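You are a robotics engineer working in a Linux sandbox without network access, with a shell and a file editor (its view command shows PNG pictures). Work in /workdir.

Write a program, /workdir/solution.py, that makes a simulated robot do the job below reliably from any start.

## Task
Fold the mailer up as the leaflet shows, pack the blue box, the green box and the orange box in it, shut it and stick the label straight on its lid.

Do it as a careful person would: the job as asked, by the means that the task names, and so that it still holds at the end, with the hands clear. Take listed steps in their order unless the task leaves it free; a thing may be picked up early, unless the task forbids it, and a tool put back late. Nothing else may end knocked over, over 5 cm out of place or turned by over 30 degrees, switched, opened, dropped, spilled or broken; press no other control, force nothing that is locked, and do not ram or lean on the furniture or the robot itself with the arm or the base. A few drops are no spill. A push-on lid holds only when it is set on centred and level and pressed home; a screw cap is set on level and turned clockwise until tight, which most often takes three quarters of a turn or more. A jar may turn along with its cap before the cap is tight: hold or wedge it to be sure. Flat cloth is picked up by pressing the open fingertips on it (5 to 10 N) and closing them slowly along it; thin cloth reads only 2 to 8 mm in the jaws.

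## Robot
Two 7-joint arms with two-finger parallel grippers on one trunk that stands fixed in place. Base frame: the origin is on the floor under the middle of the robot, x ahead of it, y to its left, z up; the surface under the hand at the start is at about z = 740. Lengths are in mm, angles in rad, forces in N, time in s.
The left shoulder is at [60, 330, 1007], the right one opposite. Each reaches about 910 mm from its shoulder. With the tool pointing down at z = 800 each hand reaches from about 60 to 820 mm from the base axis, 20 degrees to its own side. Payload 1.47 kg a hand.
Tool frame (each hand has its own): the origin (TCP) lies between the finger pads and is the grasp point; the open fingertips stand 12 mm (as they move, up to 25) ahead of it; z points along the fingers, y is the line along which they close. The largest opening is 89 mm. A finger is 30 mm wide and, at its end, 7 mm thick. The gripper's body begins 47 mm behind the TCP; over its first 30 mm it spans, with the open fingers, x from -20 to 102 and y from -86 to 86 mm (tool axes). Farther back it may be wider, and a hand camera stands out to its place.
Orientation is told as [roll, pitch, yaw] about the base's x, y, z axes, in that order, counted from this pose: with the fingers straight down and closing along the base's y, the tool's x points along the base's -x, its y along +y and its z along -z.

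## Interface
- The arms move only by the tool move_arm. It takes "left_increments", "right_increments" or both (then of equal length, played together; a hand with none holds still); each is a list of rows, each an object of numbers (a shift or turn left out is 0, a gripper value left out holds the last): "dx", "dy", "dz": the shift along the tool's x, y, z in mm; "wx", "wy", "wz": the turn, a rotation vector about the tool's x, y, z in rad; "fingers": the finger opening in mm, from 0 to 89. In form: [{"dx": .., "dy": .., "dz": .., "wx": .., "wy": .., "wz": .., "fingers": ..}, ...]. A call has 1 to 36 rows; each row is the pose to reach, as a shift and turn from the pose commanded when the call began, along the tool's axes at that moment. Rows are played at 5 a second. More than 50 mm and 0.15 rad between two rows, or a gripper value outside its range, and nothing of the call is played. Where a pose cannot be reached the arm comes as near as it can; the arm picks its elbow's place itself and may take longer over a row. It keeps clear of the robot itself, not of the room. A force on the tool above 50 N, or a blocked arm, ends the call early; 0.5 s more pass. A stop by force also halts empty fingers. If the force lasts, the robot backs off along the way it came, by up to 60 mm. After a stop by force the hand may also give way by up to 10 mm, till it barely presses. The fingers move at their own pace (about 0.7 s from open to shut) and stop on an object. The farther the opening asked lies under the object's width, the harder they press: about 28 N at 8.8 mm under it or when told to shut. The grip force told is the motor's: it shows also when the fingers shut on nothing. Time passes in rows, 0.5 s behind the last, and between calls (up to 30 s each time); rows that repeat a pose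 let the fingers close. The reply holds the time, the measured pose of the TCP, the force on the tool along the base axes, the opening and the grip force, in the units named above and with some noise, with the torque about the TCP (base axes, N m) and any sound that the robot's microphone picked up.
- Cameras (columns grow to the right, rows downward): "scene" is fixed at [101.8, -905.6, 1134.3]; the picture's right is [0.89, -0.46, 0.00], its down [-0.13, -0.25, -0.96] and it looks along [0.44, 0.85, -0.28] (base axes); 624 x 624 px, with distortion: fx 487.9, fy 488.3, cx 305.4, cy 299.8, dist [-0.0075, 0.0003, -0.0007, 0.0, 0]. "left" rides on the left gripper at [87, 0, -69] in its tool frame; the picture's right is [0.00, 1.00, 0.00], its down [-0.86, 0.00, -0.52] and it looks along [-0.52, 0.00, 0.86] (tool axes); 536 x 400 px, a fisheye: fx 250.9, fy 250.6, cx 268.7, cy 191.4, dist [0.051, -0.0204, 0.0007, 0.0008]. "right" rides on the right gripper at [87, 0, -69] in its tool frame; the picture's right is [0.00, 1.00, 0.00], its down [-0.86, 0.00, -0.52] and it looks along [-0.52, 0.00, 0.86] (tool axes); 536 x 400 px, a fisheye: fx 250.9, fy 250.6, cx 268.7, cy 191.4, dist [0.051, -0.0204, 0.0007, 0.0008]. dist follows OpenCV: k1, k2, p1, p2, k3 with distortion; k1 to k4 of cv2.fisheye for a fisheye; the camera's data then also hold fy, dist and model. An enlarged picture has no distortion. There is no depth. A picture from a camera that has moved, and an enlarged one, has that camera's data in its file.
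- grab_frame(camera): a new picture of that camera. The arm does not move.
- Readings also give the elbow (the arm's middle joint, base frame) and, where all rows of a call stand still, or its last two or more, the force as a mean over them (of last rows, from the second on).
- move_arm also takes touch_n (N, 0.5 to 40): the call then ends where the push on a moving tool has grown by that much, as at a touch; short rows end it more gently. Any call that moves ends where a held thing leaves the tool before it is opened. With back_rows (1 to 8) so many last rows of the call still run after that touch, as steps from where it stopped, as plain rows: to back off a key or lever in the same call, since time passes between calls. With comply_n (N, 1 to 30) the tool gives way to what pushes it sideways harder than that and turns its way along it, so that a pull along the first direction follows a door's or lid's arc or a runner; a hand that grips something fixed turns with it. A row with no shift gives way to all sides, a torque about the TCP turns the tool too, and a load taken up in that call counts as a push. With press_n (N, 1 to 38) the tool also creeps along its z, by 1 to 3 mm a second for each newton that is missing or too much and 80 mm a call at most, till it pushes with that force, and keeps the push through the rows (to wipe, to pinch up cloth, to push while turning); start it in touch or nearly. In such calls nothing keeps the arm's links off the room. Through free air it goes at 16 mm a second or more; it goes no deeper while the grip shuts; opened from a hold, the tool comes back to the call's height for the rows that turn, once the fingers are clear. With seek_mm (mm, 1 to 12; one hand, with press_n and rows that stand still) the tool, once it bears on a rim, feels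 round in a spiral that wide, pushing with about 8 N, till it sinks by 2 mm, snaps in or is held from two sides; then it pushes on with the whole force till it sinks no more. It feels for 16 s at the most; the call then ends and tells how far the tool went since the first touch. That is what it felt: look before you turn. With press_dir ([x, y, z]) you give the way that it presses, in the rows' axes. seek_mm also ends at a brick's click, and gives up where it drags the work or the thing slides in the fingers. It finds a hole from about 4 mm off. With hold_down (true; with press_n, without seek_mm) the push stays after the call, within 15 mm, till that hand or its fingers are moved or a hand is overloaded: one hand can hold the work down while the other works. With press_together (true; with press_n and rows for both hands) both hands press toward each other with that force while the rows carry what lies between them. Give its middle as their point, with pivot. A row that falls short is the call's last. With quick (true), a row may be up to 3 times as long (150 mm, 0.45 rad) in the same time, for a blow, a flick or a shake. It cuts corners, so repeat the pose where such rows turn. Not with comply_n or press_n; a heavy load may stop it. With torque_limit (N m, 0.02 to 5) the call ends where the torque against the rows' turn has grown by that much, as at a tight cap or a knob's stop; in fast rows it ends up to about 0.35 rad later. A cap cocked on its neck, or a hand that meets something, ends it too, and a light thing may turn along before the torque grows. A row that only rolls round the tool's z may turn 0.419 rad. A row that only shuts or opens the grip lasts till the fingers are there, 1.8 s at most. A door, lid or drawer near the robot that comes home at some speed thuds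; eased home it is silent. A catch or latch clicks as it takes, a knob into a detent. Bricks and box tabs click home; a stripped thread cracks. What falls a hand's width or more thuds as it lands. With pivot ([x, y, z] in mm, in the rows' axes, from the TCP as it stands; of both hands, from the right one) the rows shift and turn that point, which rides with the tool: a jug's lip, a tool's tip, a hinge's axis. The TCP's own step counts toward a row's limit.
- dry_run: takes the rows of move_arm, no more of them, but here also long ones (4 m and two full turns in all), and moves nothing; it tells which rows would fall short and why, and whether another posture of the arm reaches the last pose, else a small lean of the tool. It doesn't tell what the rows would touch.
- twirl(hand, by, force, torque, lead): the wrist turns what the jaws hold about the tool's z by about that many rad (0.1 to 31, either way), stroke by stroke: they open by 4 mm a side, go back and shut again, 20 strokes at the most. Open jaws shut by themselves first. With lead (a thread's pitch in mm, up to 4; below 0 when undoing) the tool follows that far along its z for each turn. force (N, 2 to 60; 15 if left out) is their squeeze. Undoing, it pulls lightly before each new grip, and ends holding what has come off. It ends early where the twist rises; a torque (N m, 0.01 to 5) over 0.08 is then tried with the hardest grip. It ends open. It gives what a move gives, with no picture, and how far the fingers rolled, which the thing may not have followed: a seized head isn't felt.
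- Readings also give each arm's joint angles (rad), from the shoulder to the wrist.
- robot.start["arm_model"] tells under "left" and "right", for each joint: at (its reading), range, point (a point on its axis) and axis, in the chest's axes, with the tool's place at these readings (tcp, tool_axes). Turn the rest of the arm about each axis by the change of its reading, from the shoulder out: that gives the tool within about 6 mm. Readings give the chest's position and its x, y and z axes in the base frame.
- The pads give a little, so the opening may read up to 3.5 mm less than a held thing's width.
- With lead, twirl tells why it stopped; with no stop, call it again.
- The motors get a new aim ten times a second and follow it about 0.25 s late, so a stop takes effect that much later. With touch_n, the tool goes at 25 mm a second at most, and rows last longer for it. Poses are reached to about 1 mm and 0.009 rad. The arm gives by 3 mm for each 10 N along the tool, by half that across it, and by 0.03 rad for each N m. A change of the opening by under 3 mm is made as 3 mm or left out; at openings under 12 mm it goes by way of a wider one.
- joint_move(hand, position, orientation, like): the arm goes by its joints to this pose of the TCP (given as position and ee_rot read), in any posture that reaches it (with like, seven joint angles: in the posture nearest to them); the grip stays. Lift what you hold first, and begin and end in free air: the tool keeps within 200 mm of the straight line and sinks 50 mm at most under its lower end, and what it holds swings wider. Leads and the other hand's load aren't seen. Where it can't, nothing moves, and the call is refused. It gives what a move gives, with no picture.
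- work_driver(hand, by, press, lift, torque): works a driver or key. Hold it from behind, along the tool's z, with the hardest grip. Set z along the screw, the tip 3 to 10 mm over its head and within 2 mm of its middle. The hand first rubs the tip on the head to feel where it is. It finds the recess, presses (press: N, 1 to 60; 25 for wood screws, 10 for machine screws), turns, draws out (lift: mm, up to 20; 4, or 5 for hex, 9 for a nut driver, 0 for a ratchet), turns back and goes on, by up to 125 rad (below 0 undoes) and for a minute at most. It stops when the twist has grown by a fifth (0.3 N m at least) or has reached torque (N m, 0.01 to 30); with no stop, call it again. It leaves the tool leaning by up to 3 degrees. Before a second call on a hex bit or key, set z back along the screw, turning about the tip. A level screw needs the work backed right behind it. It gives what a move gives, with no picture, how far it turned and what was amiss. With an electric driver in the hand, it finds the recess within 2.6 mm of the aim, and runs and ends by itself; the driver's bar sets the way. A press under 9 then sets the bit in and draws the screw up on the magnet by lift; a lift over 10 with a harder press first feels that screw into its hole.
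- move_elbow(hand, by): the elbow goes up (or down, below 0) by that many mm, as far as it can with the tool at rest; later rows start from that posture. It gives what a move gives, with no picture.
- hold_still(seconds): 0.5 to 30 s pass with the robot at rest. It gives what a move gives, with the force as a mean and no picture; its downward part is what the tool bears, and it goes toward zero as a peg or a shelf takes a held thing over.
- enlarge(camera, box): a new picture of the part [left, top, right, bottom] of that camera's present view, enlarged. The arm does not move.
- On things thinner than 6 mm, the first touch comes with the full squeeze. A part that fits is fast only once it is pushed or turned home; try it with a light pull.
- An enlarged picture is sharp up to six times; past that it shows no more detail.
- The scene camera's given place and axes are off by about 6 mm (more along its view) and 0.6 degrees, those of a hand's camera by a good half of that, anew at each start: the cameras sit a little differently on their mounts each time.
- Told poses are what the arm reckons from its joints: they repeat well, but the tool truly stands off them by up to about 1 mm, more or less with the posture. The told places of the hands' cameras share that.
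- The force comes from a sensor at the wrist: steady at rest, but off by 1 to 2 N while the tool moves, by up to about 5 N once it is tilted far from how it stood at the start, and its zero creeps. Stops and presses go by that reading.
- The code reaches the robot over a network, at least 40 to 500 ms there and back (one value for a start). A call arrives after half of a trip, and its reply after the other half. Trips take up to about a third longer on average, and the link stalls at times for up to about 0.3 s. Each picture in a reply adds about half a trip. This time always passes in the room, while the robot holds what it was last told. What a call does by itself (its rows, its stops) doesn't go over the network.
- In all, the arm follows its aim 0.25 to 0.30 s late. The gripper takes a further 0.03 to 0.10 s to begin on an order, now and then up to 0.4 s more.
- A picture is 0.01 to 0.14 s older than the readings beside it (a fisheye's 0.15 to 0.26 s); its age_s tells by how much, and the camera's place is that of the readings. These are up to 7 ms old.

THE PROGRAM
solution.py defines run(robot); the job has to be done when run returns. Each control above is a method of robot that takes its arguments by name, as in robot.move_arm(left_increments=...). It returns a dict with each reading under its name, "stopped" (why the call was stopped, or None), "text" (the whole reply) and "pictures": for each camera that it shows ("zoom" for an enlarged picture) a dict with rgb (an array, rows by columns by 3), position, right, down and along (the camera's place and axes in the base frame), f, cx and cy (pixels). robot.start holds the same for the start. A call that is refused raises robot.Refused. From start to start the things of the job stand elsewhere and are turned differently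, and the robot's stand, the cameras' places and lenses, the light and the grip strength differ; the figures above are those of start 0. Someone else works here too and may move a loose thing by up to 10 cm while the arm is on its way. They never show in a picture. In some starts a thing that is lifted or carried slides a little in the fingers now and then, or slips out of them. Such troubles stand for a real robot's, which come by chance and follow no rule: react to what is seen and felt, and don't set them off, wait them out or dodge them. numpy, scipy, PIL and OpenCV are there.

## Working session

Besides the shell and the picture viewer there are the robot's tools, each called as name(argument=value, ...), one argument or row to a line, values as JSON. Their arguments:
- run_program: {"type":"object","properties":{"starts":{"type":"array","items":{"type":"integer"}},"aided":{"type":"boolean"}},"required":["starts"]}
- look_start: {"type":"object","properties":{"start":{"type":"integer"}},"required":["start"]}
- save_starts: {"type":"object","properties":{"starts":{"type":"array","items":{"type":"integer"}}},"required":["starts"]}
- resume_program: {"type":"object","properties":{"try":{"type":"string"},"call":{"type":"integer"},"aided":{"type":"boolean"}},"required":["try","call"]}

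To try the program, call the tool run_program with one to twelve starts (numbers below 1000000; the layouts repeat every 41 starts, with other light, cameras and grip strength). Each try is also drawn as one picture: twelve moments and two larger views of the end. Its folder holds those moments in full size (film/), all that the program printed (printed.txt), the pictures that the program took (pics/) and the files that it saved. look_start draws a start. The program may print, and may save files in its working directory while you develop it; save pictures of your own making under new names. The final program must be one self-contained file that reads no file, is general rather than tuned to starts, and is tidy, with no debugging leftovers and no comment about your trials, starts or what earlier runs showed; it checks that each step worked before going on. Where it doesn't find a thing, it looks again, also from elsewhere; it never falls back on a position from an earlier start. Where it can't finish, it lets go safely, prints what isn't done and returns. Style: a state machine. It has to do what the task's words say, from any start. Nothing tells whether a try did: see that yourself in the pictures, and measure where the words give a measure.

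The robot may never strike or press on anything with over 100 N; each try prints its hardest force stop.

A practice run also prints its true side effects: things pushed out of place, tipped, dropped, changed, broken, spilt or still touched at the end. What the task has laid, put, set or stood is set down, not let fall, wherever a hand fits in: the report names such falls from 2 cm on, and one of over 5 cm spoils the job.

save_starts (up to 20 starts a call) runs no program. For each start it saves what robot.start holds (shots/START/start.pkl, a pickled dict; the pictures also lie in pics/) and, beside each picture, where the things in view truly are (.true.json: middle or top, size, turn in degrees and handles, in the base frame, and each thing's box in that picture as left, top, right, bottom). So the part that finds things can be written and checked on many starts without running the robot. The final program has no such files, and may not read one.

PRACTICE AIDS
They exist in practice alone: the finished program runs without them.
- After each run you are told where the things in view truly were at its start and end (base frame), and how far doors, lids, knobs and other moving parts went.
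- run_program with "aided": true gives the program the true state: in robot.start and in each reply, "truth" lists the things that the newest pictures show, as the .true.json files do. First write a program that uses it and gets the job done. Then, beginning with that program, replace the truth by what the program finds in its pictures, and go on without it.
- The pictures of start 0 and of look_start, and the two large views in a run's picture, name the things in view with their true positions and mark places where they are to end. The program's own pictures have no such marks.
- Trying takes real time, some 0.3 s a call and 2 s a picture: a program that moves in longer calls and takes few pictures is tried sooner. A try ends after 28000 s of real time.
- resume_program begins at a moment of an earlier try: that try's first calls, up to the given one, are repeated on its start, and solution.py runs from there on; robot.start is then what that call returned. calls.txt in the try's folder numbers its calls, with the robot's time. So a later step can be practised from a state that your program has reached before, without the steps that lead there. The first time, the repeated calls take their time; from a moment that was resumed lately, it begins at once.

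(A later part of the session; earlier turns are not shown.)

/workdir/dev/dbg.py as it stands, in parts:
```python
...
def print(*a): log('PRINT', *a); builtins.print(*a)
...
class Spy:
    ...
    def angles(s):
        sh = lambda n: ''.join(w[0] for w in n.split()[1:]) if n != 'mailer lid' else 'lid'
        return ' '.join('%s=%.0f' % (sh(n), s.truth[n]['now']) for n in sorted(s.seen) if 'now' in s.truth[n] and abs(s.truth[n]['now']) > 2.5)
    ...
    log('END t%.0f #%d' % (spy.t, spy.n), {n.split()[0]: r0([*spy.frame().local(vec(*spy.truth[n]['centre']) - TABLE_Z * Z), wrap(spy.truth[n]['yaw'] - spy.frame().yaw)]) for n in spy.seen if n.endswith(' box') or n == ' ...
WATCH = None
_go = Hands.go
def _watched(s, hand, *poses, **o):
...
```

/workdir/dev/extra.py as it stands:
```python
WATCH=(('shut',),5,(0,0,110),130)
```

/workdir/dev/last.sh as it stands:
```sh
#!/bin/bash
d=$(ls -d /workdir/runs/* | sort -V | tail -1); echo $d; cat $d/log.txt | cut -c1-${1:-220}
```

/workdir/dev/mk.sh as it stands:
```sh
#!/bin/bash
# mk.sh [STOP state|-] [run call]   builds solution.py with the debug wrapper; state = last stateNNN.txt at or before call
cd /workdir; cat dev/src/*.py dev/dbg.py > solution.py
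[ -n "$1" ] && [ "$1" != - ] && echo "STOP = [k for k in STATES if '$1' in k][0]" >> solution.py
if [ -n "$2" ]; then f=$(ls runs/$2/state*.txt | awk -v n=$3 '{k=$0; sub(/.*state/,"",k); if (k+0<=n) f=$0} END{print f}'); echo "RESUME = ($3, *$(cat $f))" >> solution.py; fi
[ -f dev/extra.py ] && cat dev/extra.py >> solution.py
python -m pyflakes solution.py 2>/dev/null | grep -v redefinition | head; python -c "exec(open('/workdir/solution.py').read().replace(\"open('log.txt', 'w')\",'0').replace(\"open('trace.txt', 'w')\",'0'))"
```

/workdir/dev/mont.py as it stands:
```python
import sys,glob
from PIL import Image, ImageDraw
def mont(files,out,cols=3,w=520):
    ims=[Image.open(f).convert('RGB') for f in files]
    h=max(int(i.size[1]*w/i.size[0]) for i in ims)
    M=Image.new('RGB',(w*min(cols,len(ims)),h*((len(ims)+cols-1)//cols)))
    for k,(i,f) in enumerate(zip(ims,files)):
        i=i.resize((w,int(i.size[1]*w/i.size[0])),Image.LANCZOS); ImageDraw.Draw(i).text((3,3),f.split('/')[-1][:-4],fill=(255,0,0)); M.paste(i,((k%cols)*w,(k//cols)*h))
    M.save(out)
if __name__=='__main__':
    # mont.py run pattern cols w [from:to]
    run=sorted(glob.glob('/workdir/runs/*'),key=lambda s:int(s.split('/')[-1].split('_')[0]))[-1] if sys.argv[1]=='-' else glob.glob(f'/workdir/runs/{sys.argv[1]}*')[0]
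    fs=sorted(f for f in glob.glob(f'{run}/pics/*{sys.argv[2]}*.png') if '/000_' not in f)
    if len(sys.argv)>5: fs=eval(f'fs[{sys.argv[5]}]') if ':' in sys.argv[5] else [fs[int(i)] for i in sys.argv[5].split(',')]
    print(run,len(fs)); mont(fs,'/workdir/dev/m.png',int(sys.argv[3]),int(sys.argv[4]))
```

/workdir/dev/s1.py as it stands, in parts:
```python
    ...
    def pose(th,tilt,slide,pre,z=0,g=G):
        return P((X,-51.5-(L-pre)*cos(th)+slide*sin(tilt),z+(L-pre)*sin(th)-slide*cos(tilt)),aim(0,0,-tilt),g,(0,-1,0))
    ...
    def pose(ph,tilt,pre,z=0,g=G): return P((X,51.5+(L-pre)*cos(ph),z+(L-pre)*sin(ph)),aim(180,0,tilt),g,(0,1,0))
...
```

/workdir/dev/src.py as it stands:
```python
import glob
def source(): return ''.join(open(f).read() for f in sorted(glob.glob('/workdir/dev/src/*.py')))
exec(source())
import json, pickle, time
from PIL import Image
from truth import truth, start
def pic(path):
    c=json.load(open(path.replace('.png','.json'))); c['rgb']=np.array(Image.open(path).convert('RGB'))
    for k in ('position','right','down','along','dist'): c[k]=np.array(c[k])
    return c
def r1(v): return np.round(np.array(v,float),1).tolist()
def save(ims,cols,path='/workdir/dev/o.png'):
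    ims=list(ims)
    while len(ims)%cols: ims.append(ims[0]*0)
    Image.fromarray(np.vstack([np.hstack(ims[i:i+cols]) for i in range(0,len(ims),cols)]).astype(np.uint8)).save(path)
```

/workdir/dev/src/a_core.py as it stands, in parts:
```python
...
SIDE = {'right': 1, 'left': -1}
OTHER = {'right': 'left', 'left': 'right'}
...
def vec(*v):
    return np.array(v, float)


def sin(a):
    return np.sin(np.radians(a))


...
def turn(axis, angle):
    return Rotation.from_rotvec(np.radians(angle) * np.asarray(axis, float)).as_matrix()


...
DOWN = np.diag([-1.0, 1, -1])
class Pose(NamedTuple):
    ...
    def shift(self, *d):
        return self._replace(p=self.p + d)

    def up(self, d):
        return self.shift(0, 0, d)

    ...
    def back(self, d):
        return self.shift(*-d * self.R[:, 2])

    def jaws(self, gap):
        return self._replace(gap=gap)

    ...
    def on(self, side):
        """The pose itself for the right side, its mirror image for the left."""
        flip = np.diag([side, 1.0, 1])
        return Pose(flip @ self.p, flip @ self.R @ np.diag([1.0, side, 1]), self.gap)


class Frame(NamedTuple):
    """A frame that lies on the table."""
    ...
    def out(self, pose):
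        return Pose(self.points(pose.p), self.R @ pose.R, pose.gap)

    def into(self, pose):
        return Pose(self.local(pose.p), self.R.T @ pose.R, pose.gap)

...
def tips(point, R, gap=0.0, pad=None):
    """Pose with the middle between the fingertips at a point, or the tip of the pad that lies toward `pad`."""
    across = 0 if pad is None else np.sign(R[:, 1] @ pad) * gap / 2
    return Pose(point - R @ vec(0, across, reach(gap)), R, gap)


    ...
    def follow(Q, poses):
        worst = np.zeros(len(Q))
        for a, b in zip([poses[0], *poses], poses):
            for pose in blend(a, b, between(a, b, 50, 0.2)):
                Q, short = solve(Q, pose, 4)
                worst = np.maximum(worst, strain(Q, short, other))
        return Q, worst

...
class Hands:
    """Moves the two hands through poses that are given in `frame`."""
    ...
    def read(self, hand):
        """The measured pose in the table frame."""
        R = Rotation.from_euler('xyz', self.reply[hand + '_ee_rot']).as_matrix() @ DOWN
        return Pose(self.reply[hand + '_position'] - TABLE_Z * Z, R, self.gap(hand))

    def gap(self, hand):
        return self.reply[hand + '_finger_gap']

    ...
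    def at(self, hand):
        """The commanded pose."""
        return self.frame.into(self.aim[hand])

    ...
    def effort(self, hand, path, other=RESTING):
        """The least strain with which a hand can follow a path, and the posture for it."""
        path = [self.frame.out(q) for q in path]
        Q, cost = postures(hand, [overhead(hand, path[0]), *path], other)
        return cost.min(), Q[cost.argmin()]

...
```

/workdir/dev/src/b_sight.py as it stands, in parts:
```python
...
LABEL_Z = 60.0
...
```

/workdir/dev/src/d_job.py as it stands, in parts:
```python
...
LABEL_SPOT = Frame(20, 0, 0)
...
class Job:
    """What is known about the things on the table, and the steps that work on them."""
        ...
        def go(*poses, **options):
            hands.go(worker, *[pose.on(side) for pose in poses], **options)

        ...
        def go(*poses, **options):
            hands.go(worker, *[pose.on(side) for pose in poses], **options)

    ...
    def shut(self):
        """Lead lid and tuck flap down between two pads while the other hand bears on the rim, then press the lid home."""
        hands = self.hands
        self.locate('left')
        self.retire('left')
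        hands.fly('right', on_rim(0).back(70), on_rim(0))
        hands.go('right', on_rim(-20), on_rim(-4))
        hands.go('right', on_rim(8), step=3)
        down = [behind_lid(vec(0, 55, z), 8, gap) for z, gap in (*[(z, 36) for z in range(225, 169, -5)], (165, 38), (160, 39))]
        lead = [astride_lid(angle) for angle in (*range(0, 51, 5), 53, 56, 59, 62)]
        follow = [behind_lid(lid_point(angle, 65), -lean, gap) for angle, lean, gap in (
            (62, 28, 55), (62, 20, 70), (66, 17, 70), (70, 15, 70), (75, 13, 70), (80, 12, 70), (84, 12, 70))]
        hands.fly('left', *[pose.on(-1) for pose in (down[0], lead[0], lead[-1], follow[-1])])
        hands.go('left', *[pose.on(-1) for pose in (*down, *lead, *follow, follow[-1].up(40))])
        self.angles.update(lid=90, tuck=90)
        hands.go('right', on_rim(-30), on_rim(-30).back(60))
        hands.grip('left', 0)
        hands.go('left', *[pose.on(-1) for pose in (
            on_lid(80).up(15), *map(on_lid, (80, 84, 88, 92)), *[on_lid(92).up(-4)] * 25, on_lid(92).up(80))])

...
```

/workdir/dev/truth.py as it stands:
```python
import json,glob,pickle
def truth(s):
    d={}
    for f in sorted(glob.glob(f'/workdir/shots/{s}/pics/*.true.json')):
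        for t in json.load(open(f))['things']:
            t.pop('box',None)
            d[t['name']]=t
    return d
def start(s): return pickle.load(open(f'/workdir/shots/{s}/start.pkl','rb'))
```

resume_program(
  try="064_start4",
  call=478,
  aided=true,
)

```text
start 4: the program ran to its end; ended at 1019 s after 51 calls; force stops 0; side effects: blue box was let fall 5 cm into its place; picture: runs/065_start4/film.png
truly, at the start (base frame, mm): mailer middle [456.0, 66.0, 741.0], turned -86.0 degrees; blue box middle [428.0, 402.0, 748.0], turned -52.0 degrees; mailer inside top [460.0, 66.0, 743.0], turned -86.0 degrees; green box middle [547.0, 429.0, 748.0], turned 31.0 degrees; orange box middle [612.0, 286.0, 748.0], turned -41.0 degrees; label middle [445.0, -289.0, 800.0], turned -123.0 degrees; mailer right outer wall middle [464.0, -63.0, 741.0], turned to -0.0 degrees (shut 90.0, open 0.0); mailer right wall top middle [467.0, -102.0, 741.0], turned to -0.0 degrees (shut 90.0, open 0.0); mailer right front ear middle [378.0, -53.0, 741.0], turned to -0.0 degrees (shut 90.0, open 0.0); mailer right back ear middle [549.0, -41.0, 741.0], turned to 0.0 degrees (shut 90.0, open 0.0); mailer right inner wall middle [470.0, -140.0, 741.0], turned to -0.0 degrees (shut 90.0, open 0.0); mailer front wall middle [369.0, 60.0, 741.0], turned to 0.0 degrees (shut 90.0, open 0.0); mailer back wall middle [542.0, 72.0, 741.0], turned to -0.0 degrees (shut 90.0, open 0.0); mailer right lid wing middle [634.0, -30.0, 741.0], turned to 0.0 degrees (shut 90.0, open 0.0); mailer lid middle [628.0, 77.0, 741.0], turned to -0.0 degrees (shut 90.0, open 0.0); mailer left front ear middle [363.0, 172.0, 741.0], turned to -0.0 degrees (shut 90.0, open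 0.0)
truly, at the end (base frame, mm): mailer middle [461.0, 29.0, 741.0], turned -91.0 degrees; blue box middle [706.0, 315.0, 748.0], turned 174.0 degrees; mailer inside top [465.0, 28.0, 743.0], turned -91.0 degrees; green box middle [459.0, -23.0, 751.0], turned -180.0 degrees; orange box middle [463.0, 82.0, 751.0], turned 179.0 degrees; label middle [445.0, -289.0, 800.0], turned -123.0 degrees; mailer right wall top middle [460.0, -62.0, 813.0], turned to 84.6 degrees (shut 90.0, open 0.0); mailer lid middle [461.0, 29.0, 810.0], turned to 91.5 degrees (shut 90.0, open 0.0); mailer right outer wall middle [460.0, -65.0, 777.0], turned to 89.6 degrees (shut 90.0, open 0.0); mailer right lid wing middle [462.0, -52.0, 784.0], turned to 94.2 degrees (shut 90.0, open 0.0); mailer right inner wall middle [460.0, -58.0, 779.0], turned to 94.7 degrees (shut 90.0, open 0.0); mailer front wall middle [409.0, 29.0, 777.0], turned to 89.3 degrees (shut 90.0, open 0.0); mailer tuck flap middle [412.0, 29.0, 776.0], turned to 88.1 degrees (shut 90.0, open 0.0); mailer left wall top middle [462.0, 119.0, 813.0], turned to 88.4 degrees (shut 90.0, open 0.0); mailer left lid wing middle [464.0, 109.0, 784.0], turned to 93.5 degrees (shut 90.0, open 0.0); mailer back wall middle [512.0, 28.0, 777.0], turned to 91.1 degrees (shut 90.0, open 0.0)
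truly, parts that move: mailer right outer wall turns from 90 (shut) to 0 (open) degrees: -0 at the start, -0 to 90.4 on the way, 89.6 at the end; mailer right wall top turns from 90 (shut) to 0 (open) degrees: -0 at the start, -0 to 86.5 on the way, 84.6 at the end; mailer right front ear turns from 90 (shut) to 0 (open) degrees: -0 at the start, -0 to 90 on the way, 89.5 at the end; mailer right back ear turns from 90 (shut) to 0 (open) degrees: 0 at the start, 0 to 90.1 on the way, 89.5 at the end; mailer right inner wall turns from 90 (shut) to 0 (open) degrees: -0 at the start, -0 to 94.7 on the way, 94.7 at the end; mailer front wall turns from 90 (shut) to 0 (open) degrees: 0 at the start, 0 to 89.6 on the way, 89.3 at the end; mailer back wall turns from 90 (shut) to 0 (open) degrees: -0 at the start, -0 to 91.1 on the way, 91.1 at the end; mailer right lid wing turns from 90 (shut) to 0 (open) degrees: 0 at the start, 0 to 166.4 on the way, 94.2 at the end
```

```bash
cd /workdir; dev/last.sh 250 | sed -E 's/ (bw|fw|lbe|lfe|liw|low|lwt|rbe|rfe|riw|row|rwt)=[0-9-]+//g'; python dev/mont.py - zoom 4 400 0:12
```

```text
/workdir/runs/065_start4
  look #486 True 0.82 261 [0.4, 2.7, 0.2]  
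shut:1511+0 #498 clicks 0 llw=94 rlw=94 tf=50 [461.0, 29.0, -91.0] ('r', [98.8, 23.3, 59.6], [3, -3, 14], 31.5) ('l', [-0.5, 37.7, 207.1], [1, -1, 1], 35.7)
shut:1511+5 #500 clicks 0 llw=94 lid=3 rlw=94 tf=66 [461.0, 29.0, -91.0] ('r', [98.7, 23.2, 59.6], [3, -3, 13], 31.5) ('l', [-0.0, 36.6, 182.3], [1, -1, 2], 36.1)
shut:1511+10 #502 clicks 0 llw=94 lid=6 rlw=94 tf=112 [461.0, 29.0, -91.0] ('r', [98.7, 23.3, 59.6], [3, -3, 13], 31.5) ('l', [0.2, 34.4, 155.7], [1, -2, 5], 39.5)
shut:1511+15 #504 clicks 0 llw=94 lid=19 rlw=94 tf=117 [461.0, 29.0, -91.0] ('r', [98.7, 23.3, 59.6], [3, -3, 13], 31.5) ('l', [-0.3, 4.1, 137.1], [1, 0, 4], 40.3)
shut:1511+20 #506 clicks 0 llw=94 lid=45 rlw=94 tf=117 [461.0, 29.0, -91.0] ('r', [98.9, 23.3, 59.5], [2, -2, 13], 31.5) ('l', [0.4, -16.7, 108.0], [2, -2, 3], 44.1)
shut:1511+25 #508 clicks 0 llw=94 lid=57 rlw=94 tf=108 [461.0, 29.0, -91.0] ('r', [98.9, 23.3, 59.5], [3, -3, 13], 31.5) ('l', [-0.5, -27.8, 91.7], [2, 3, 2], 55.5)
shut:1511+30 #510 clicks 0 llw=94 lid=77 rlw=94 tf=100 [461.0, 29.0, -91.0] ('r', [98.9, 23.3, 59.3], [2, -2, 14], 31.9) ('l', [0.3, -46.0, 77.7], [1, 0, 3], 69.9)
shut:1511+35 #512 clicks 0 lid=80 rlw=94 tf=99 [461.0, 29.0, -91.0] ('r', [98.9, 23.4, 59.3], [4, -3, 16], 31.9) ('l', [0.5, -47.0, 112.7], [2, -1, 0], 69.5)
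shut:1515+0 #516 clicks 0 llw=94 lid=90 rlw=94 tf=89 [461.0, 29.0, -91.0] ('r', [148.8, 21.8, 125.9], [1, 0, 0], 29.6) ('l', [0.2, -33.6, 71.9], [3, 0, 2], 0.0)
shut:1515+5 #518 clicks 0 llw=94 lid=92 rlw=94 tf=88 [461.0, 29.0, -91.0] ('r', [148.8, 21.7, 126.0], [1, 0, 0], 29.6) ('l', [-0.4, -33.4, 70.1], [0, -3, 8], 0.0)
shut:1515+10 #520 clicks 0 llw=94 lid=92 rlw=94 tf=88 [461.0, 29.0, -91.0] ('r', [148.8, 21.7, 126.0], [1, -1, 0], 29.6) ('l', [-0.4, -33.4, 70.1], [0, -3, 8], 0.0)
shut:1515+15 #522 clicks 0 llw=94 lid=92 rlw=94 tf=88 [461.0, 29.0, -91.0] ('r', [148.7, 21.7, 126.0], [1, -1, 0], 29.6) ('l', [-0.4, -33.4, 70.1], [0, -3, 8], 0.0)
shut:1515+20 #524 clicks 0 llw=94 lid=92 rlw=94 tf=88 [461.0, 29.0, -91.0] ('r', [148.7, 21.7, 126.0], [1, 0, 0], 29.6) ('l', [-0.4, -33.3, 70.1], [0, -3, 8], 0.0)
shut:1515+25 #526 clicks 0 llw=94 lid=92 rlw=94 tf=88 [461.0, 29.0, -91.0] ('r', [148.7, 21.7, 126.0], [1, 0, 0], 29.6) ('l', [-0.3, -33.3, 70.1], [0, -3, 8], 0.0)
shut:1515+30 #528 clicks 0 lid=92 rlw=94 tf=88 [461.0, 29.0, -91.0] ('r', [148.8, 21.8, 125.9], [1, 0, 0], 29.6) ('l', [0.1, -34.5, 150.5], [1, -1, 0], 0.0)
shut the lid #478-529 t1019 F17 llw=94 lid=92 rlw=94 tf=88 [461, 29, -91]
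END t1019 #529 {'blue': [-290, 240, 8, -95], 'green': [52, -1, 11, -89], 'orange': [-53, 1, 11, -90], 'label': [318, -10, 60, -32]}
/workdir/runs/065_start4 12
```

View /workdir/dev/m.png

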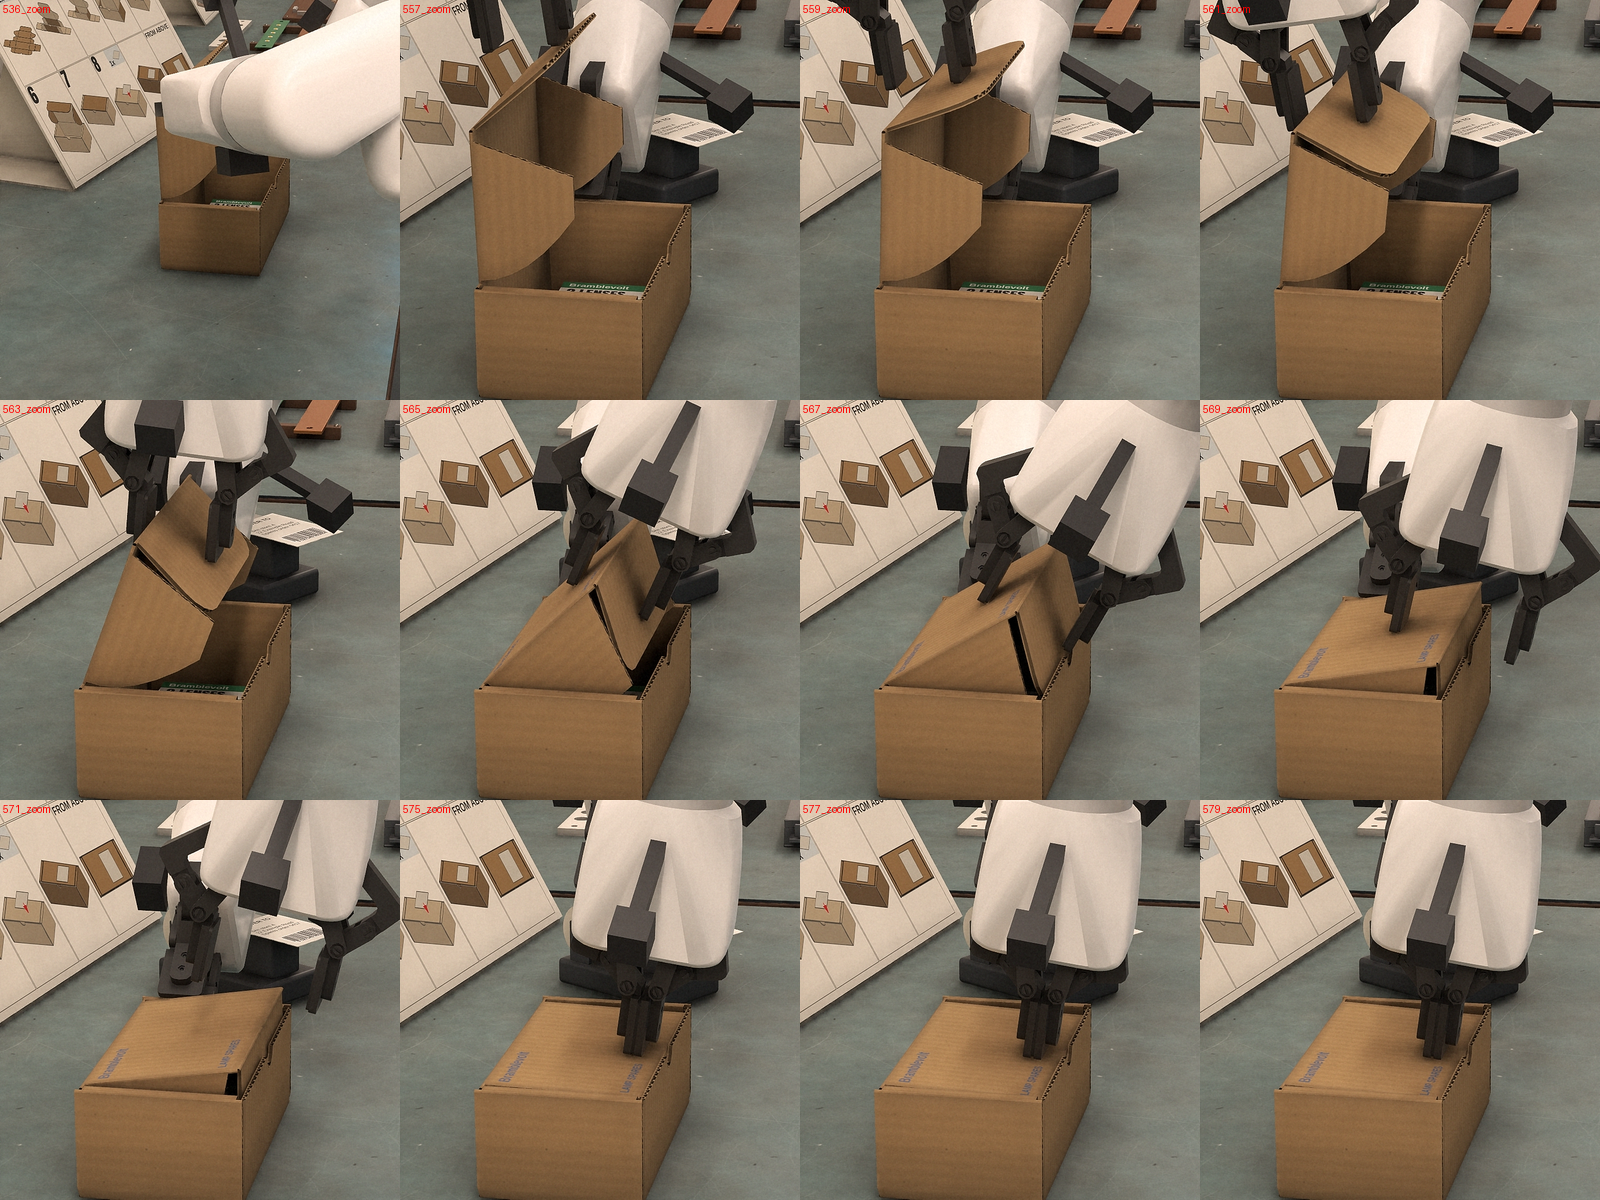

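```bash
cd /workdir && rm dev/extra.py && python - <<'EOF'
p='dev/src/d_job.py'; s=open(p).read()
s=s.replace('''        hands.go('left', *[pose.on(-1) for pose in (*down, *lead, *follow, follow[-1].up(40))])
''','''        for stage in (down, lead, follow):
            hands.go('left', *[pose.on(-1) for pose in (*stage, stage[-1])])
        hands.go('left', hands.at('left').up(40))
''')
open(p,'w').write(s)
p='dev/dbg.py'; s=open(p).read()
s=s.replace("WATCH = None\n","""import json
_view = Job.view; _looks = open('looks.jsonl', 'w')
def view(job, hand):
    v = _view(job, hand); s = job.robot; L = lambda f: f and [float(x) for x in f]
    builtins.print(json.dumps(dict(n=s.n, by=[fr.name for fr in traceback.extract_stack() if fr.name in dir(Job)], hand=hand, gap=job.hands.gap(hand), mount=L(list(v.mount)), place=L(list(v.place)), guess=L(job.mailer), angles={k: float(a) for k, a in job.angles.items()},
        truth={k: [*t['centre'], t.get('now', t.get('yaw'))] for k, t in s.truth.items() if k in s.seen and 'centre' in t})), file=_looks, flush=True)
    return v
Job.view = view
WATCH = None
""")
open(p,'w').write(s)
EOF
sed -i "s/.replace(\\\\\"open('trace.txt', 'w')\\\\\",'0'))/.replace(\\\\\"open('trace.txt', 'w')\\\\\",'0').replace(\\\\\"open('looks.jsonl', 'w')\\\\\",'0'))/" dev/mk.sh; tail -1 dev/mk.sh
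cat > dev/t17.py <<'EOF'
from src import *
from multiprocessing import Pool
class Fake:
    def __init__(s,n): s.start=start(n)
def grip(cam,sw,pitch): return tips(vec(0,-26-5*abs(sin(sw)),LABEL_Z+4),turn(X,90-pitch)@turn(Y,sw)@turn(Z,cam)@DOWN)
def one(n):
    t=truth(n); L=Frame(*t['label']['centre'][:2],t['label']['yaw']); H=Hands(Fake(n)); M=H.frame=Frame(460,30,-90); out=[]
    for pitch in (20,35,50):
      R=[]
      for hand,cam,sw in itertools.product(OTHER,(0,180),(0,25,-25)):
        g=grip(cam,sw,pitch); pick=[M.into(L.out(q)) for q in (g.back(55),g,g.shift(0,-24,100))]; g=grip(cam,sw,25); lay=[LABEL_SPOT.out(g.shift(*d)) for d in ((0,6,86),(0,1,19),(0,-54,50),(0,-54,140))]
        c=H.effort(hand,pick+lay)[0]
        if c<8: R.append((round(c+abs(sw)/30,1),hand[0],cam,sw))
      R.sort(); out.append(' '.join(map(str,R[0])) if R else '-')
    return n,[int(v) for v in L],*out
with Pool(2) as p:
    for r in p.imap(one,range(40)): print(*r,sep=' | ')
EOF
cd dev; OMP_NUM_THREADS=1 timeout 570 python t17.py
```

```text
python -m pyflakes solution.py 2>/dev/null | grep -v redefinition | head; python -c "exec(open('/workdir/solution.py').read().replace(\"open('log.txt', 'w')\",'0').replace(\"open('trace.txt', 'w')\",'0').replace(\"open('looks.jsonl', 'w')\",'0'))"
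0 | [330, -302, -73] | - | - | 8.3 r 0 25
1 | [446, -440, -70] | - | 6.1 r 0 25 | 3.1 r 0 0
2 | [483, -234, -122] | 0.3 r 0 0 | 0.3 r 0 0 | 0.3 l 180 0
3 | [566, -365, -68] | 4.6 r 0 0 | 2.4 r 0 0 | 1.0 r 0 0
4 | [445, -289, -123] | 0.5 l 0 0 | 0.3 l 180 0 | 0.3 l 180 0
5 | [476, -427, -60] | - | 3.8 r 0 0 | 2.8 r 0 0
6 | [359, -365, -116] | 1.6 l 0 -25 | 1.6 l 180 -25 | 1.6 l 180 -25
7 | [525, -218, -110] | 0.4 l 0 0 | 0.3 l 180 0 | 0.3 l 180 0
8 | [493, -439, -75] | - | 4.1 r 0 0 | 2.3 r 0 0
9 | [600, -429, -125] | 0.6 r 0 0 | 0.5 r 0 0 | 0.3 r 0 0
10 | [436, -304, -122] | 0.4 l 0 0 | 0.3 l 180 0 | 0.3 l 180 0
11 | [434, -390, -90] | 7.6 l 0 -25 | 4.3 l 180 -25 | 1.6 l 180 -25
12 | [474, -331, -63] | 7.1 r 0 25 | 3.9 r 0 0 | 1.6 l 0 -25
13 | [464, -349, -117] | 0.3 l 180 0 | 0.3 l 180 0 | 0.3 l 180 0
14 | [384, -440, -90] | - | - | 6.6 l 0 -25
15 | [540, -253, -108] | 0.3 l 180 0 | 0.3 l 180 0 | 0.3 l 180 0
16 | [487, -250, -91] | 1.6 l 0 -25 | 0.3 l 180 0 | 0.3 l 180 0
17 | [445, -469, -99] | 6.5 l 180 -25 | 2.5 l 180 -25 | 1.6 l 180 -25
18 | [550, -299, -101] | 0.3 l 180 0 | 0.3 l 180 0 | 0.3 l 180 0
19 | [458, -471, -103] | 2.7 l 180 -25 | 1.6 l 180 -25 | 1.6 l 180 -25
20 | [606, -277, -129] | 0.3 r 0 0 | 0.3 r 0 0 | 0.3 l 180 0
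21 | [290, -414, -105] | - | - | 7.8 l 0 -25
22 | [486, -436, -90] | 5.0 l 180 -25 | 1.6 l 180 -25 | 1.6 l 180 -25
23 | [650, -397, -65] | 4.0 r 0 0 | 1.0 r 0 0 | 0.9 r 0 0
24 | [268, -373, -120] | 1.6 l 0 -25 | 1.6 l 180 -25 | 1.6 l 180 -25
25 | [550, -260, -87] | 0.3 l 180 0 | 0.3 l 180 0 | 0.3 l 180 0
26 | [380, -357, -92] | 7.2 l 0 -25 | 5.0 l 0 -25 | 1.6 l 180 -25
27 | [254, -280, -107] | 1.6 l 0 -25 | 1.6 l 0 -25 | 1.6 l 180 -25
28 | [484, -440, -90] | 5.4 l 0 -25 | 1.6 l 180 -25 | 1.6 l 180 -25
29 | [365, -305, -93] | 1.9 l 0 -25 | 1.6 l 0 -25 | 1.6 l 180 -25
30 | [384, -340, -90] | 6.4 l 0 -25 | 4.2 l 0 -25 | 1.6 l 180 -25
31 | [268, -369, -72] | - | - | -
32 | [412, -359, -93] | 4.8 l 0 -25 | 2.1 l 180 -25 | 1.6 l 180 -25
33 | [368, -401, -115] | 1.6 l 0 -25 | 1.6 l 180 -25 | 1.6 l 180 -25
34 | [390, -419, -123] | 3.0 l 0 -25 | 1.6 l 0 -25 | 1.5 l 180 0
35 | [617, -434, -63] | 4.9 r 180 0 | 1.5 r 0 0 | 0.9 r 0 0
36 | [520, -445, -108] | 1.6 l 0 -25 | 1.4 r 0 -25 | 1.2 r 0 -25
37 | [567, -165, -94] | 0.3 l 180 0 | 0.3 l 180 0 | 0.3 l 180 0
38 | [422, -353, -124] | 0.4 l 180 0 | 0.3 l 180 0 | 0.3 l 180 0
39 | [528, -329, -76] | 1.9 l 0 -25 | 1.6 l 180 -25 | 0.8 r 0 0
```

```bash
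cd /workdir && cat dev/e19.py | cut -c1-260; ls runs/055*/pics runs/056*/pics | grep png | tr '\n' ' '; python dev/mont.py 056 zoom 4 400 0:8; cp dev/m.png dev/o.png; python dev/mont.py 055 zoom 4 400 0:12
```

```text
def run(robot):
    b=B(robot,311); b.frame((0,0),0)
    b.go('left',high(b.at('left'))); b.by('left',(0,250,0))
    b.frame((445,-289),-123)
    pin=lambda y,z,g,be=20,x=0:P((x,y,z),aim(180,0,be-90),g)
    b.jump('right',pin(-75,80,16),pin(-26,60,16)); b.go('right',pin(-55,62,16),pin(-26,60,16)); b.zoom((0,0,60),90)
    b.grip('right',0); b.show('right','pinch'); b.zoom((0,0,60),90); lab(b)
    b.go('right',pin(-27,68,0),step=2); b.show('right','8'); b.zoom((0,0,60),90); lab(b)
    b.go('right',pin(-28,80,0),step=3); b.show('right','20'); b.zoom((0,0,60),90); lab(b)
    b.go('right',pin(-32,110,0),step=5); b.show('right','50'); b.zoom((0,0,90),90); lab(b)
    b.go('right',pin(-50,150,0),step=15); b.show('right','90'); b.zoom((0,-20,140),90); lab(b)
    b.frame((456,10),-90)
    b.go('right',pin(-26,150,0,20,20),step=20); b.zoom((20,0,130),90); lab(b)
    q=viewpose((20,0,90),150,25,210); b.jump('left',q); peek(b,'left')
380_scene.png 381_zoom.png 383_zoom.png 385_zoom.png 387_zoom.png 389_zoom.png 391_zoom.png 393_zoom.png 396_zoom.png 397_zoom.png 399_zoom.png 401_zoom.png 403_zoom.png 404_scene.png 405_zoom.png 409_zoom.png 411_zoom.png 413_zoom.png 415_zoom.png 418_zoom.png 421_zoom.png 424_zoom.png /workdir/runs/056_start4 8
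/workdir/runs/055_start4 8
```

View /workdir/dev/m.png

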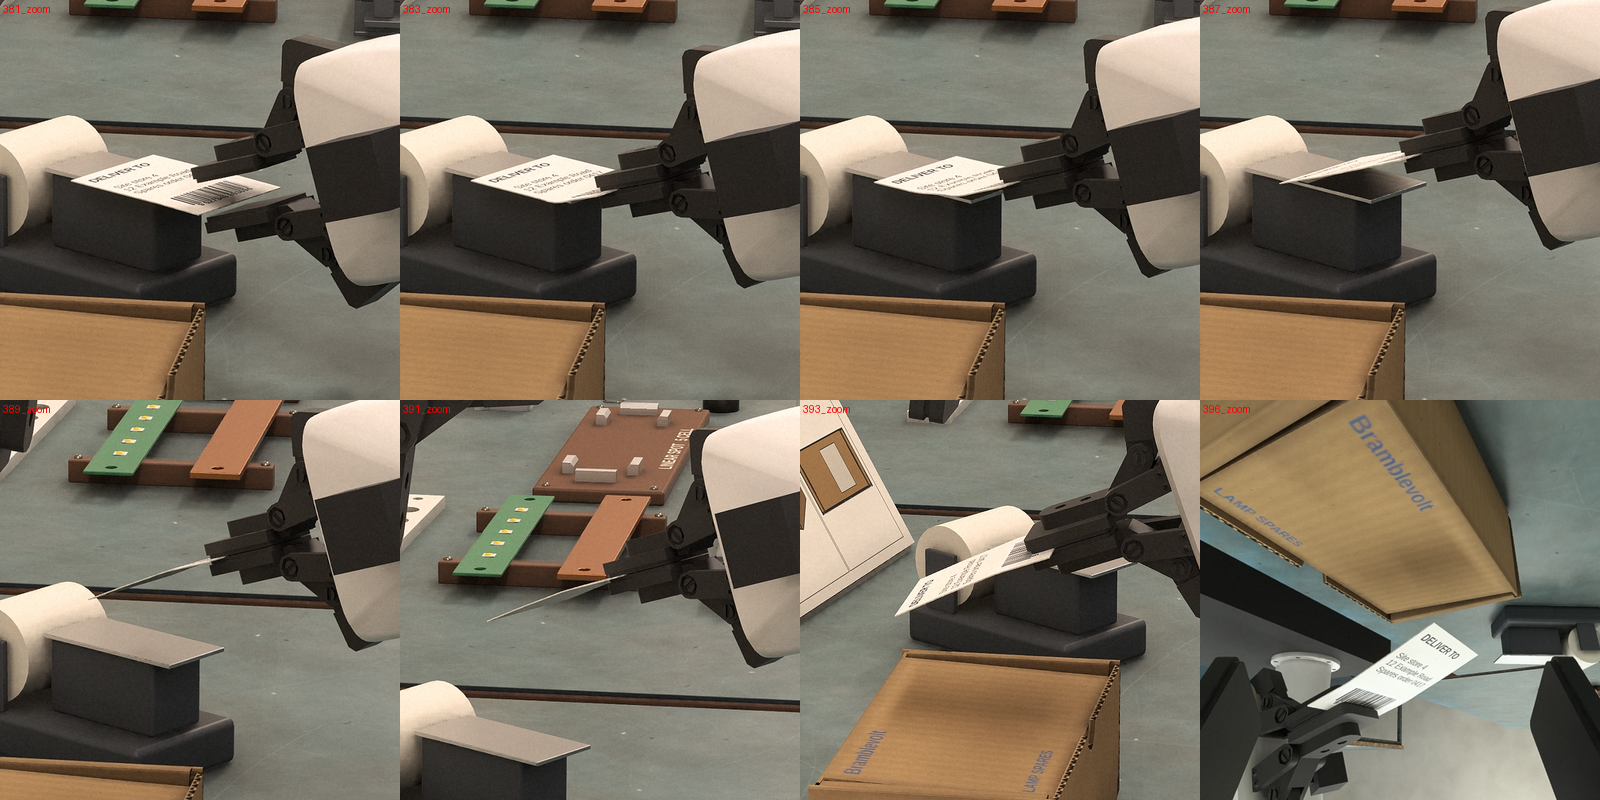

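```bash
cd /workdir/dev && cat > t17.py <<'EOF'
from src import *
import geo,g2
from multiprocessing import Pool
class Fake:
    def __init__(s,n): s.start=start(n)
def grip(cam,sw,pitch): return tips(vec(0,-26-5*abs(sin(sw)),LABEL_Z+4),turn(X,90-pitch)@turn(Y,sw)@turn(Z,cam)@DOWN)
def one(n):
    t=truth(n); L=Frame(*t['label']['centre'][:2],t['label']['yaw']); H=Hands(Fake(n)); M=H.frame=Frame(460,30,-90); out=[]
    for pitch in (20,30):
      R=[]
      for hand,cam,sw in itertools.product(OTHER,(0,180),(0,25,50,70)):
        sw*=SIDE[hand]
        g=grip(cam,sw,pitch); pick=[M.into(L.out(q)) for q in (g.back(55),g,g.shift(0,-24,100))]; g=grip(cam,sw,25); lay=[LABEL_SPOT.out(g.shift(*d)) for d in ((0,6,86),(0,6,32),(0,-34,45),(0,-34,140))]
        c=H.effort(hand,pick+lay)[0]
        if c<8: R.append((round(c+abs(sw)/40,1),hand[0],cam,sw))
      R.sort(); out.append(', '.join(' '.join(map(str,r)) for r in R[:2]))
    return n,[int(v) for v in L],*out
for P in (20,30):
  for cam in (0,180):
    for sw in (0,25,50,70,-25,-50,-70):
      g=grip(cam,sw,P).jaws(16); h=geo.hand(tuple(g)); k=min(h,key=lambda k:h[k][:,2].min())
      print(P,cam,sw,k,round(h[k][:,2].min()),end=' ; ')
    print()
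with Pool(2) as p:
    for r in p.imap(one,[0,1,3,5,6,8,11,12,14,17,21,22,23,26,28,30,31,32,35]): print(*r,sep=' | ')
EOF
OMP_NUM_THREADS=1 timeout 570 python t17.py; grep -n "def hand" -A22 geo.py | cut -c1-220
```

```text
20 0 0 kn 26 ; 20 0 25 kn 23 ; 20 0 50 kn 16 ; 20 0 70 kn 8 ; 20 0 -25 kn 23 ; 20 0 -50 kn 16 ; 20 0 -70 kn 8 ; 
20 180 0 kn 26 ; 20 180 25 kn 23 ; 20 180 50 kn 16 ; 20 180 70 kn 8 ; 20 180 -25 kn 23 ; 20 180 -50 kn 16 ; 20 180 -70 kn 8 ; 
30 0 0 kn 41 ; 30 0 25 kn 37 ; 30 0 50 kn 27 ; 30 0 70 kn 16 ; 30 0 -25 kn 37 ; 30 0 -50 kn 27 ; 30 0 -70 cam 14 ; 
30 180 0 kn 41 ; 30 180 25 kn 37 ; 30 180 50 kn 27 ; 30 180 70 cam 14 ; 30 180 -25 kn 37 ; 30 180 -50 kn 27 ; 30 180 -70 kn 16 ; 
0 | [330, -302, -73] | 2.9 r 0 70, 2.9 r 180 70 | 2.4 r 0 70, 2.4 r 180 70
1 | [446, -440, -70] | 2.9 r 0 70, 2.9 r 180 70 | 2.4 r 0 70, 2.4 r 180 70
3 | [566, -365, -68] | 3.1 r 0 70, 3.1 r 180 70 | 2.6 r 180 70, 2.7 r 0 0
5 | [476, -427, -60] | 2.9 r 0 70, 2.9 r 180 70 | 2.4 r 0 70, 2.4 r 180 70
6 | [359, -365, -116] | 1.4 l 0 -25, 1.4 l 180 -25 | 1.4 l 0 -25, 1.4 l 180 -25
8 | [493, -439, -75] | 3.0 r 0 70, 3.0 r 180 70 | 2.5 r 0 70, 2.5 r 180 70
11 | [434, -390, -90] | 2.9 r 0 70, 2.9 r 180 70 | 2.4 r 0 70, 2.4 r 180 70
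12 | [474, -331, -63] | 2.9 r 0 70, 2.9 r 180 70 | 2.4 r 0 70, 2.4 r 180 70
14 | [384, -440, -90] | 2.9 r 0 70, 2.9 r 180 70 | 2.4 r 0 70, 2.4 r 180 70
17 | [445, -469, -99] | 2.9 r 0 70, 2.9 r 180 70 | 2.5 r 0 70, 2.5 r 180 70
21 | [290, -414, -105] | 3.7 l 0 -70, 3.7 l 180 -70 | 3.1 l 0 -70, 3.2 l 180 -70
22 | [486, -436, -90] | 3.0 r 0 70, 3.0 r 180 70 | 2.1 l 180 -25, 2.5 r 180 70
23 | [650, -397, -65] | 3.4 r 180 50, 4.0 r 0 0 | 2.2 r 0 0, 2.2 r 180 0
26 | [380, -357, -92] | 2.9 r 0 70, 2.9 r 180 70 | 2.5 r 180 70, 2.7 r 0 70
28 | [484, -440, -90] | 3.0 r 0 70, 3.0 r 180 70 | 2.5 l 180 -25, 2.5 r 0 70
30 | [384, -340, -90] | 2.9 r 0 70, 2.9 r 180 70 | 2.4 r 180 70, 2.7 r 0 70
31 | [268, -369, -72] | 2.9 r 0 70, 2.9 r 180 70 | 2.5 r 180 70, 2.6 r 0 70
32 | [412, -359, -93] | 2.9 r 0 70, 2.9 r 180 70 | 2.4 r 180 70, 2.7 r 0 70
35 | [617, -434, -63] | 3.4 r 180 50, 4.2 r 0 50 | 2.2 r 0 0, 2.2 r 180 0
31:def hand_local(g):
32-    g=round(g)
33-    if g in _c: return _c[g]
34-    t=tip(g); H={}; h=g/2
35-    d=np.arcsin((h-9)/55)-np.radians(40.2); el=A(35,-91)+A(49*np.cos(d)+18*np.sin(d),-49*np.sin(d)+18*np.cos(d))
36-    f=np.vstack([_box((-12,12),(h,h+6),(t-4,t),3),_box((-16,16),(h,h+6),(t-45,t-4),3),_box((-8.5,8.5),(h+6,h+11.5),(t-45,t-5),3)])
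37-    k=np.vstack([_bar((h+11,t-46),(h+26,t-61),11,6),_bar((h+26,t-61),el,7,5),_bar(el,(35,-91),7,5),_bar((h+11,t-46),(20,-76),10,4)])
38-    m=A(1,-1,1); H['f+']=f; H['f-']=f*m; H['kn']=np.vstack([k,k*m])
39-    b=_box((-1,1),(-1,1),(0,1),0.1); w=np.minimum(1,b[:,2]*2.2)
40-    H['body']=np.stack([b[:,0]*(20+14*w),b[:,1]*(48-8*b[:,2]**2),-47-93*b[:,2]],-1)
41-    a=np.linspace(0,2*np.pi,24)[:,None]; z=np.linspace(-140,-290,16)[None]
42-    H['wrist']=np.stack([42*np.cos(a)+0*z,42*np.sin(a)+0*z,z+0*a],-1).reshape(-1,3)
43-    H['box']=_box((-55,-32),(-17,17),(-115,-70),6)
44-    cb=_bar((32,-128),(92,-88),7,7,6)[:,[1,0,2]]
45-    H['cam']=np.vstack([_box((77,110),(-15,15),(-100,-60),6),cb])
46-    _c[g]=H; return H
47:def hand(q): return {k:q[0]+v@q[1].T for k,v in hand_local(q[2]).items()}
48-def pdist(P,poly):
49-    V=np.array(poly,float); E=np.roll(V,-1,0)-V; D=P[:,None]-V
50-    t=np.clip((D*E).sum(-1)/(E*E).sum(-1),0,1); d=np.linalg.norm(D-t[...,None]*E,axis=-1).min(1)
51-    cr=E[:,0]*D[...,1]-E[:,1]*D[...,0]; ins=(cr>=0).all(1)|(cr<=0).all(1)
52-    return np.where(ins,0,d)
53-def check(q,ang,other=None,lim=8,skip=()):
54-    H=hand(q); out=[]
55-    for n,(R,t) in panels(ang).items():
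56-        for k,Pn in H.items():
57-            if n in skip or (n,k[0]) in skip: continue
58-            L=(Pn-t)@R; m=abs(L[:,2]-1.5)<lim+2
59-            if not m.any(): continue
60-            L=L[m]; d=np.hypot(pdist(L[:,:2],T[n][3]),np.maximum(abs(L[:,2]-1.5)-1.5,0)).min()
61-            if d<lim: out.append('%s/%s %.0f'%(k,n,d))
62-    for k,Pn in H.items():
63-        if Pn[:,2].min()<lim: out.append('%s/table %.0f'%(k,Pn[:,2].min()))
64-    if other is not None:
65-        from scipy.spatial import cKDTree
66-        O=hand(other)
67-        best=min((cKDTree(v).query(w)[0].min(),k,j) for k,v in O.items() for j,w in H.items())
68-        if best[0]<30: out.append('%s/OTHER-%s %.0f'%(best[2],best[1],best[0]))
69-    return out
```

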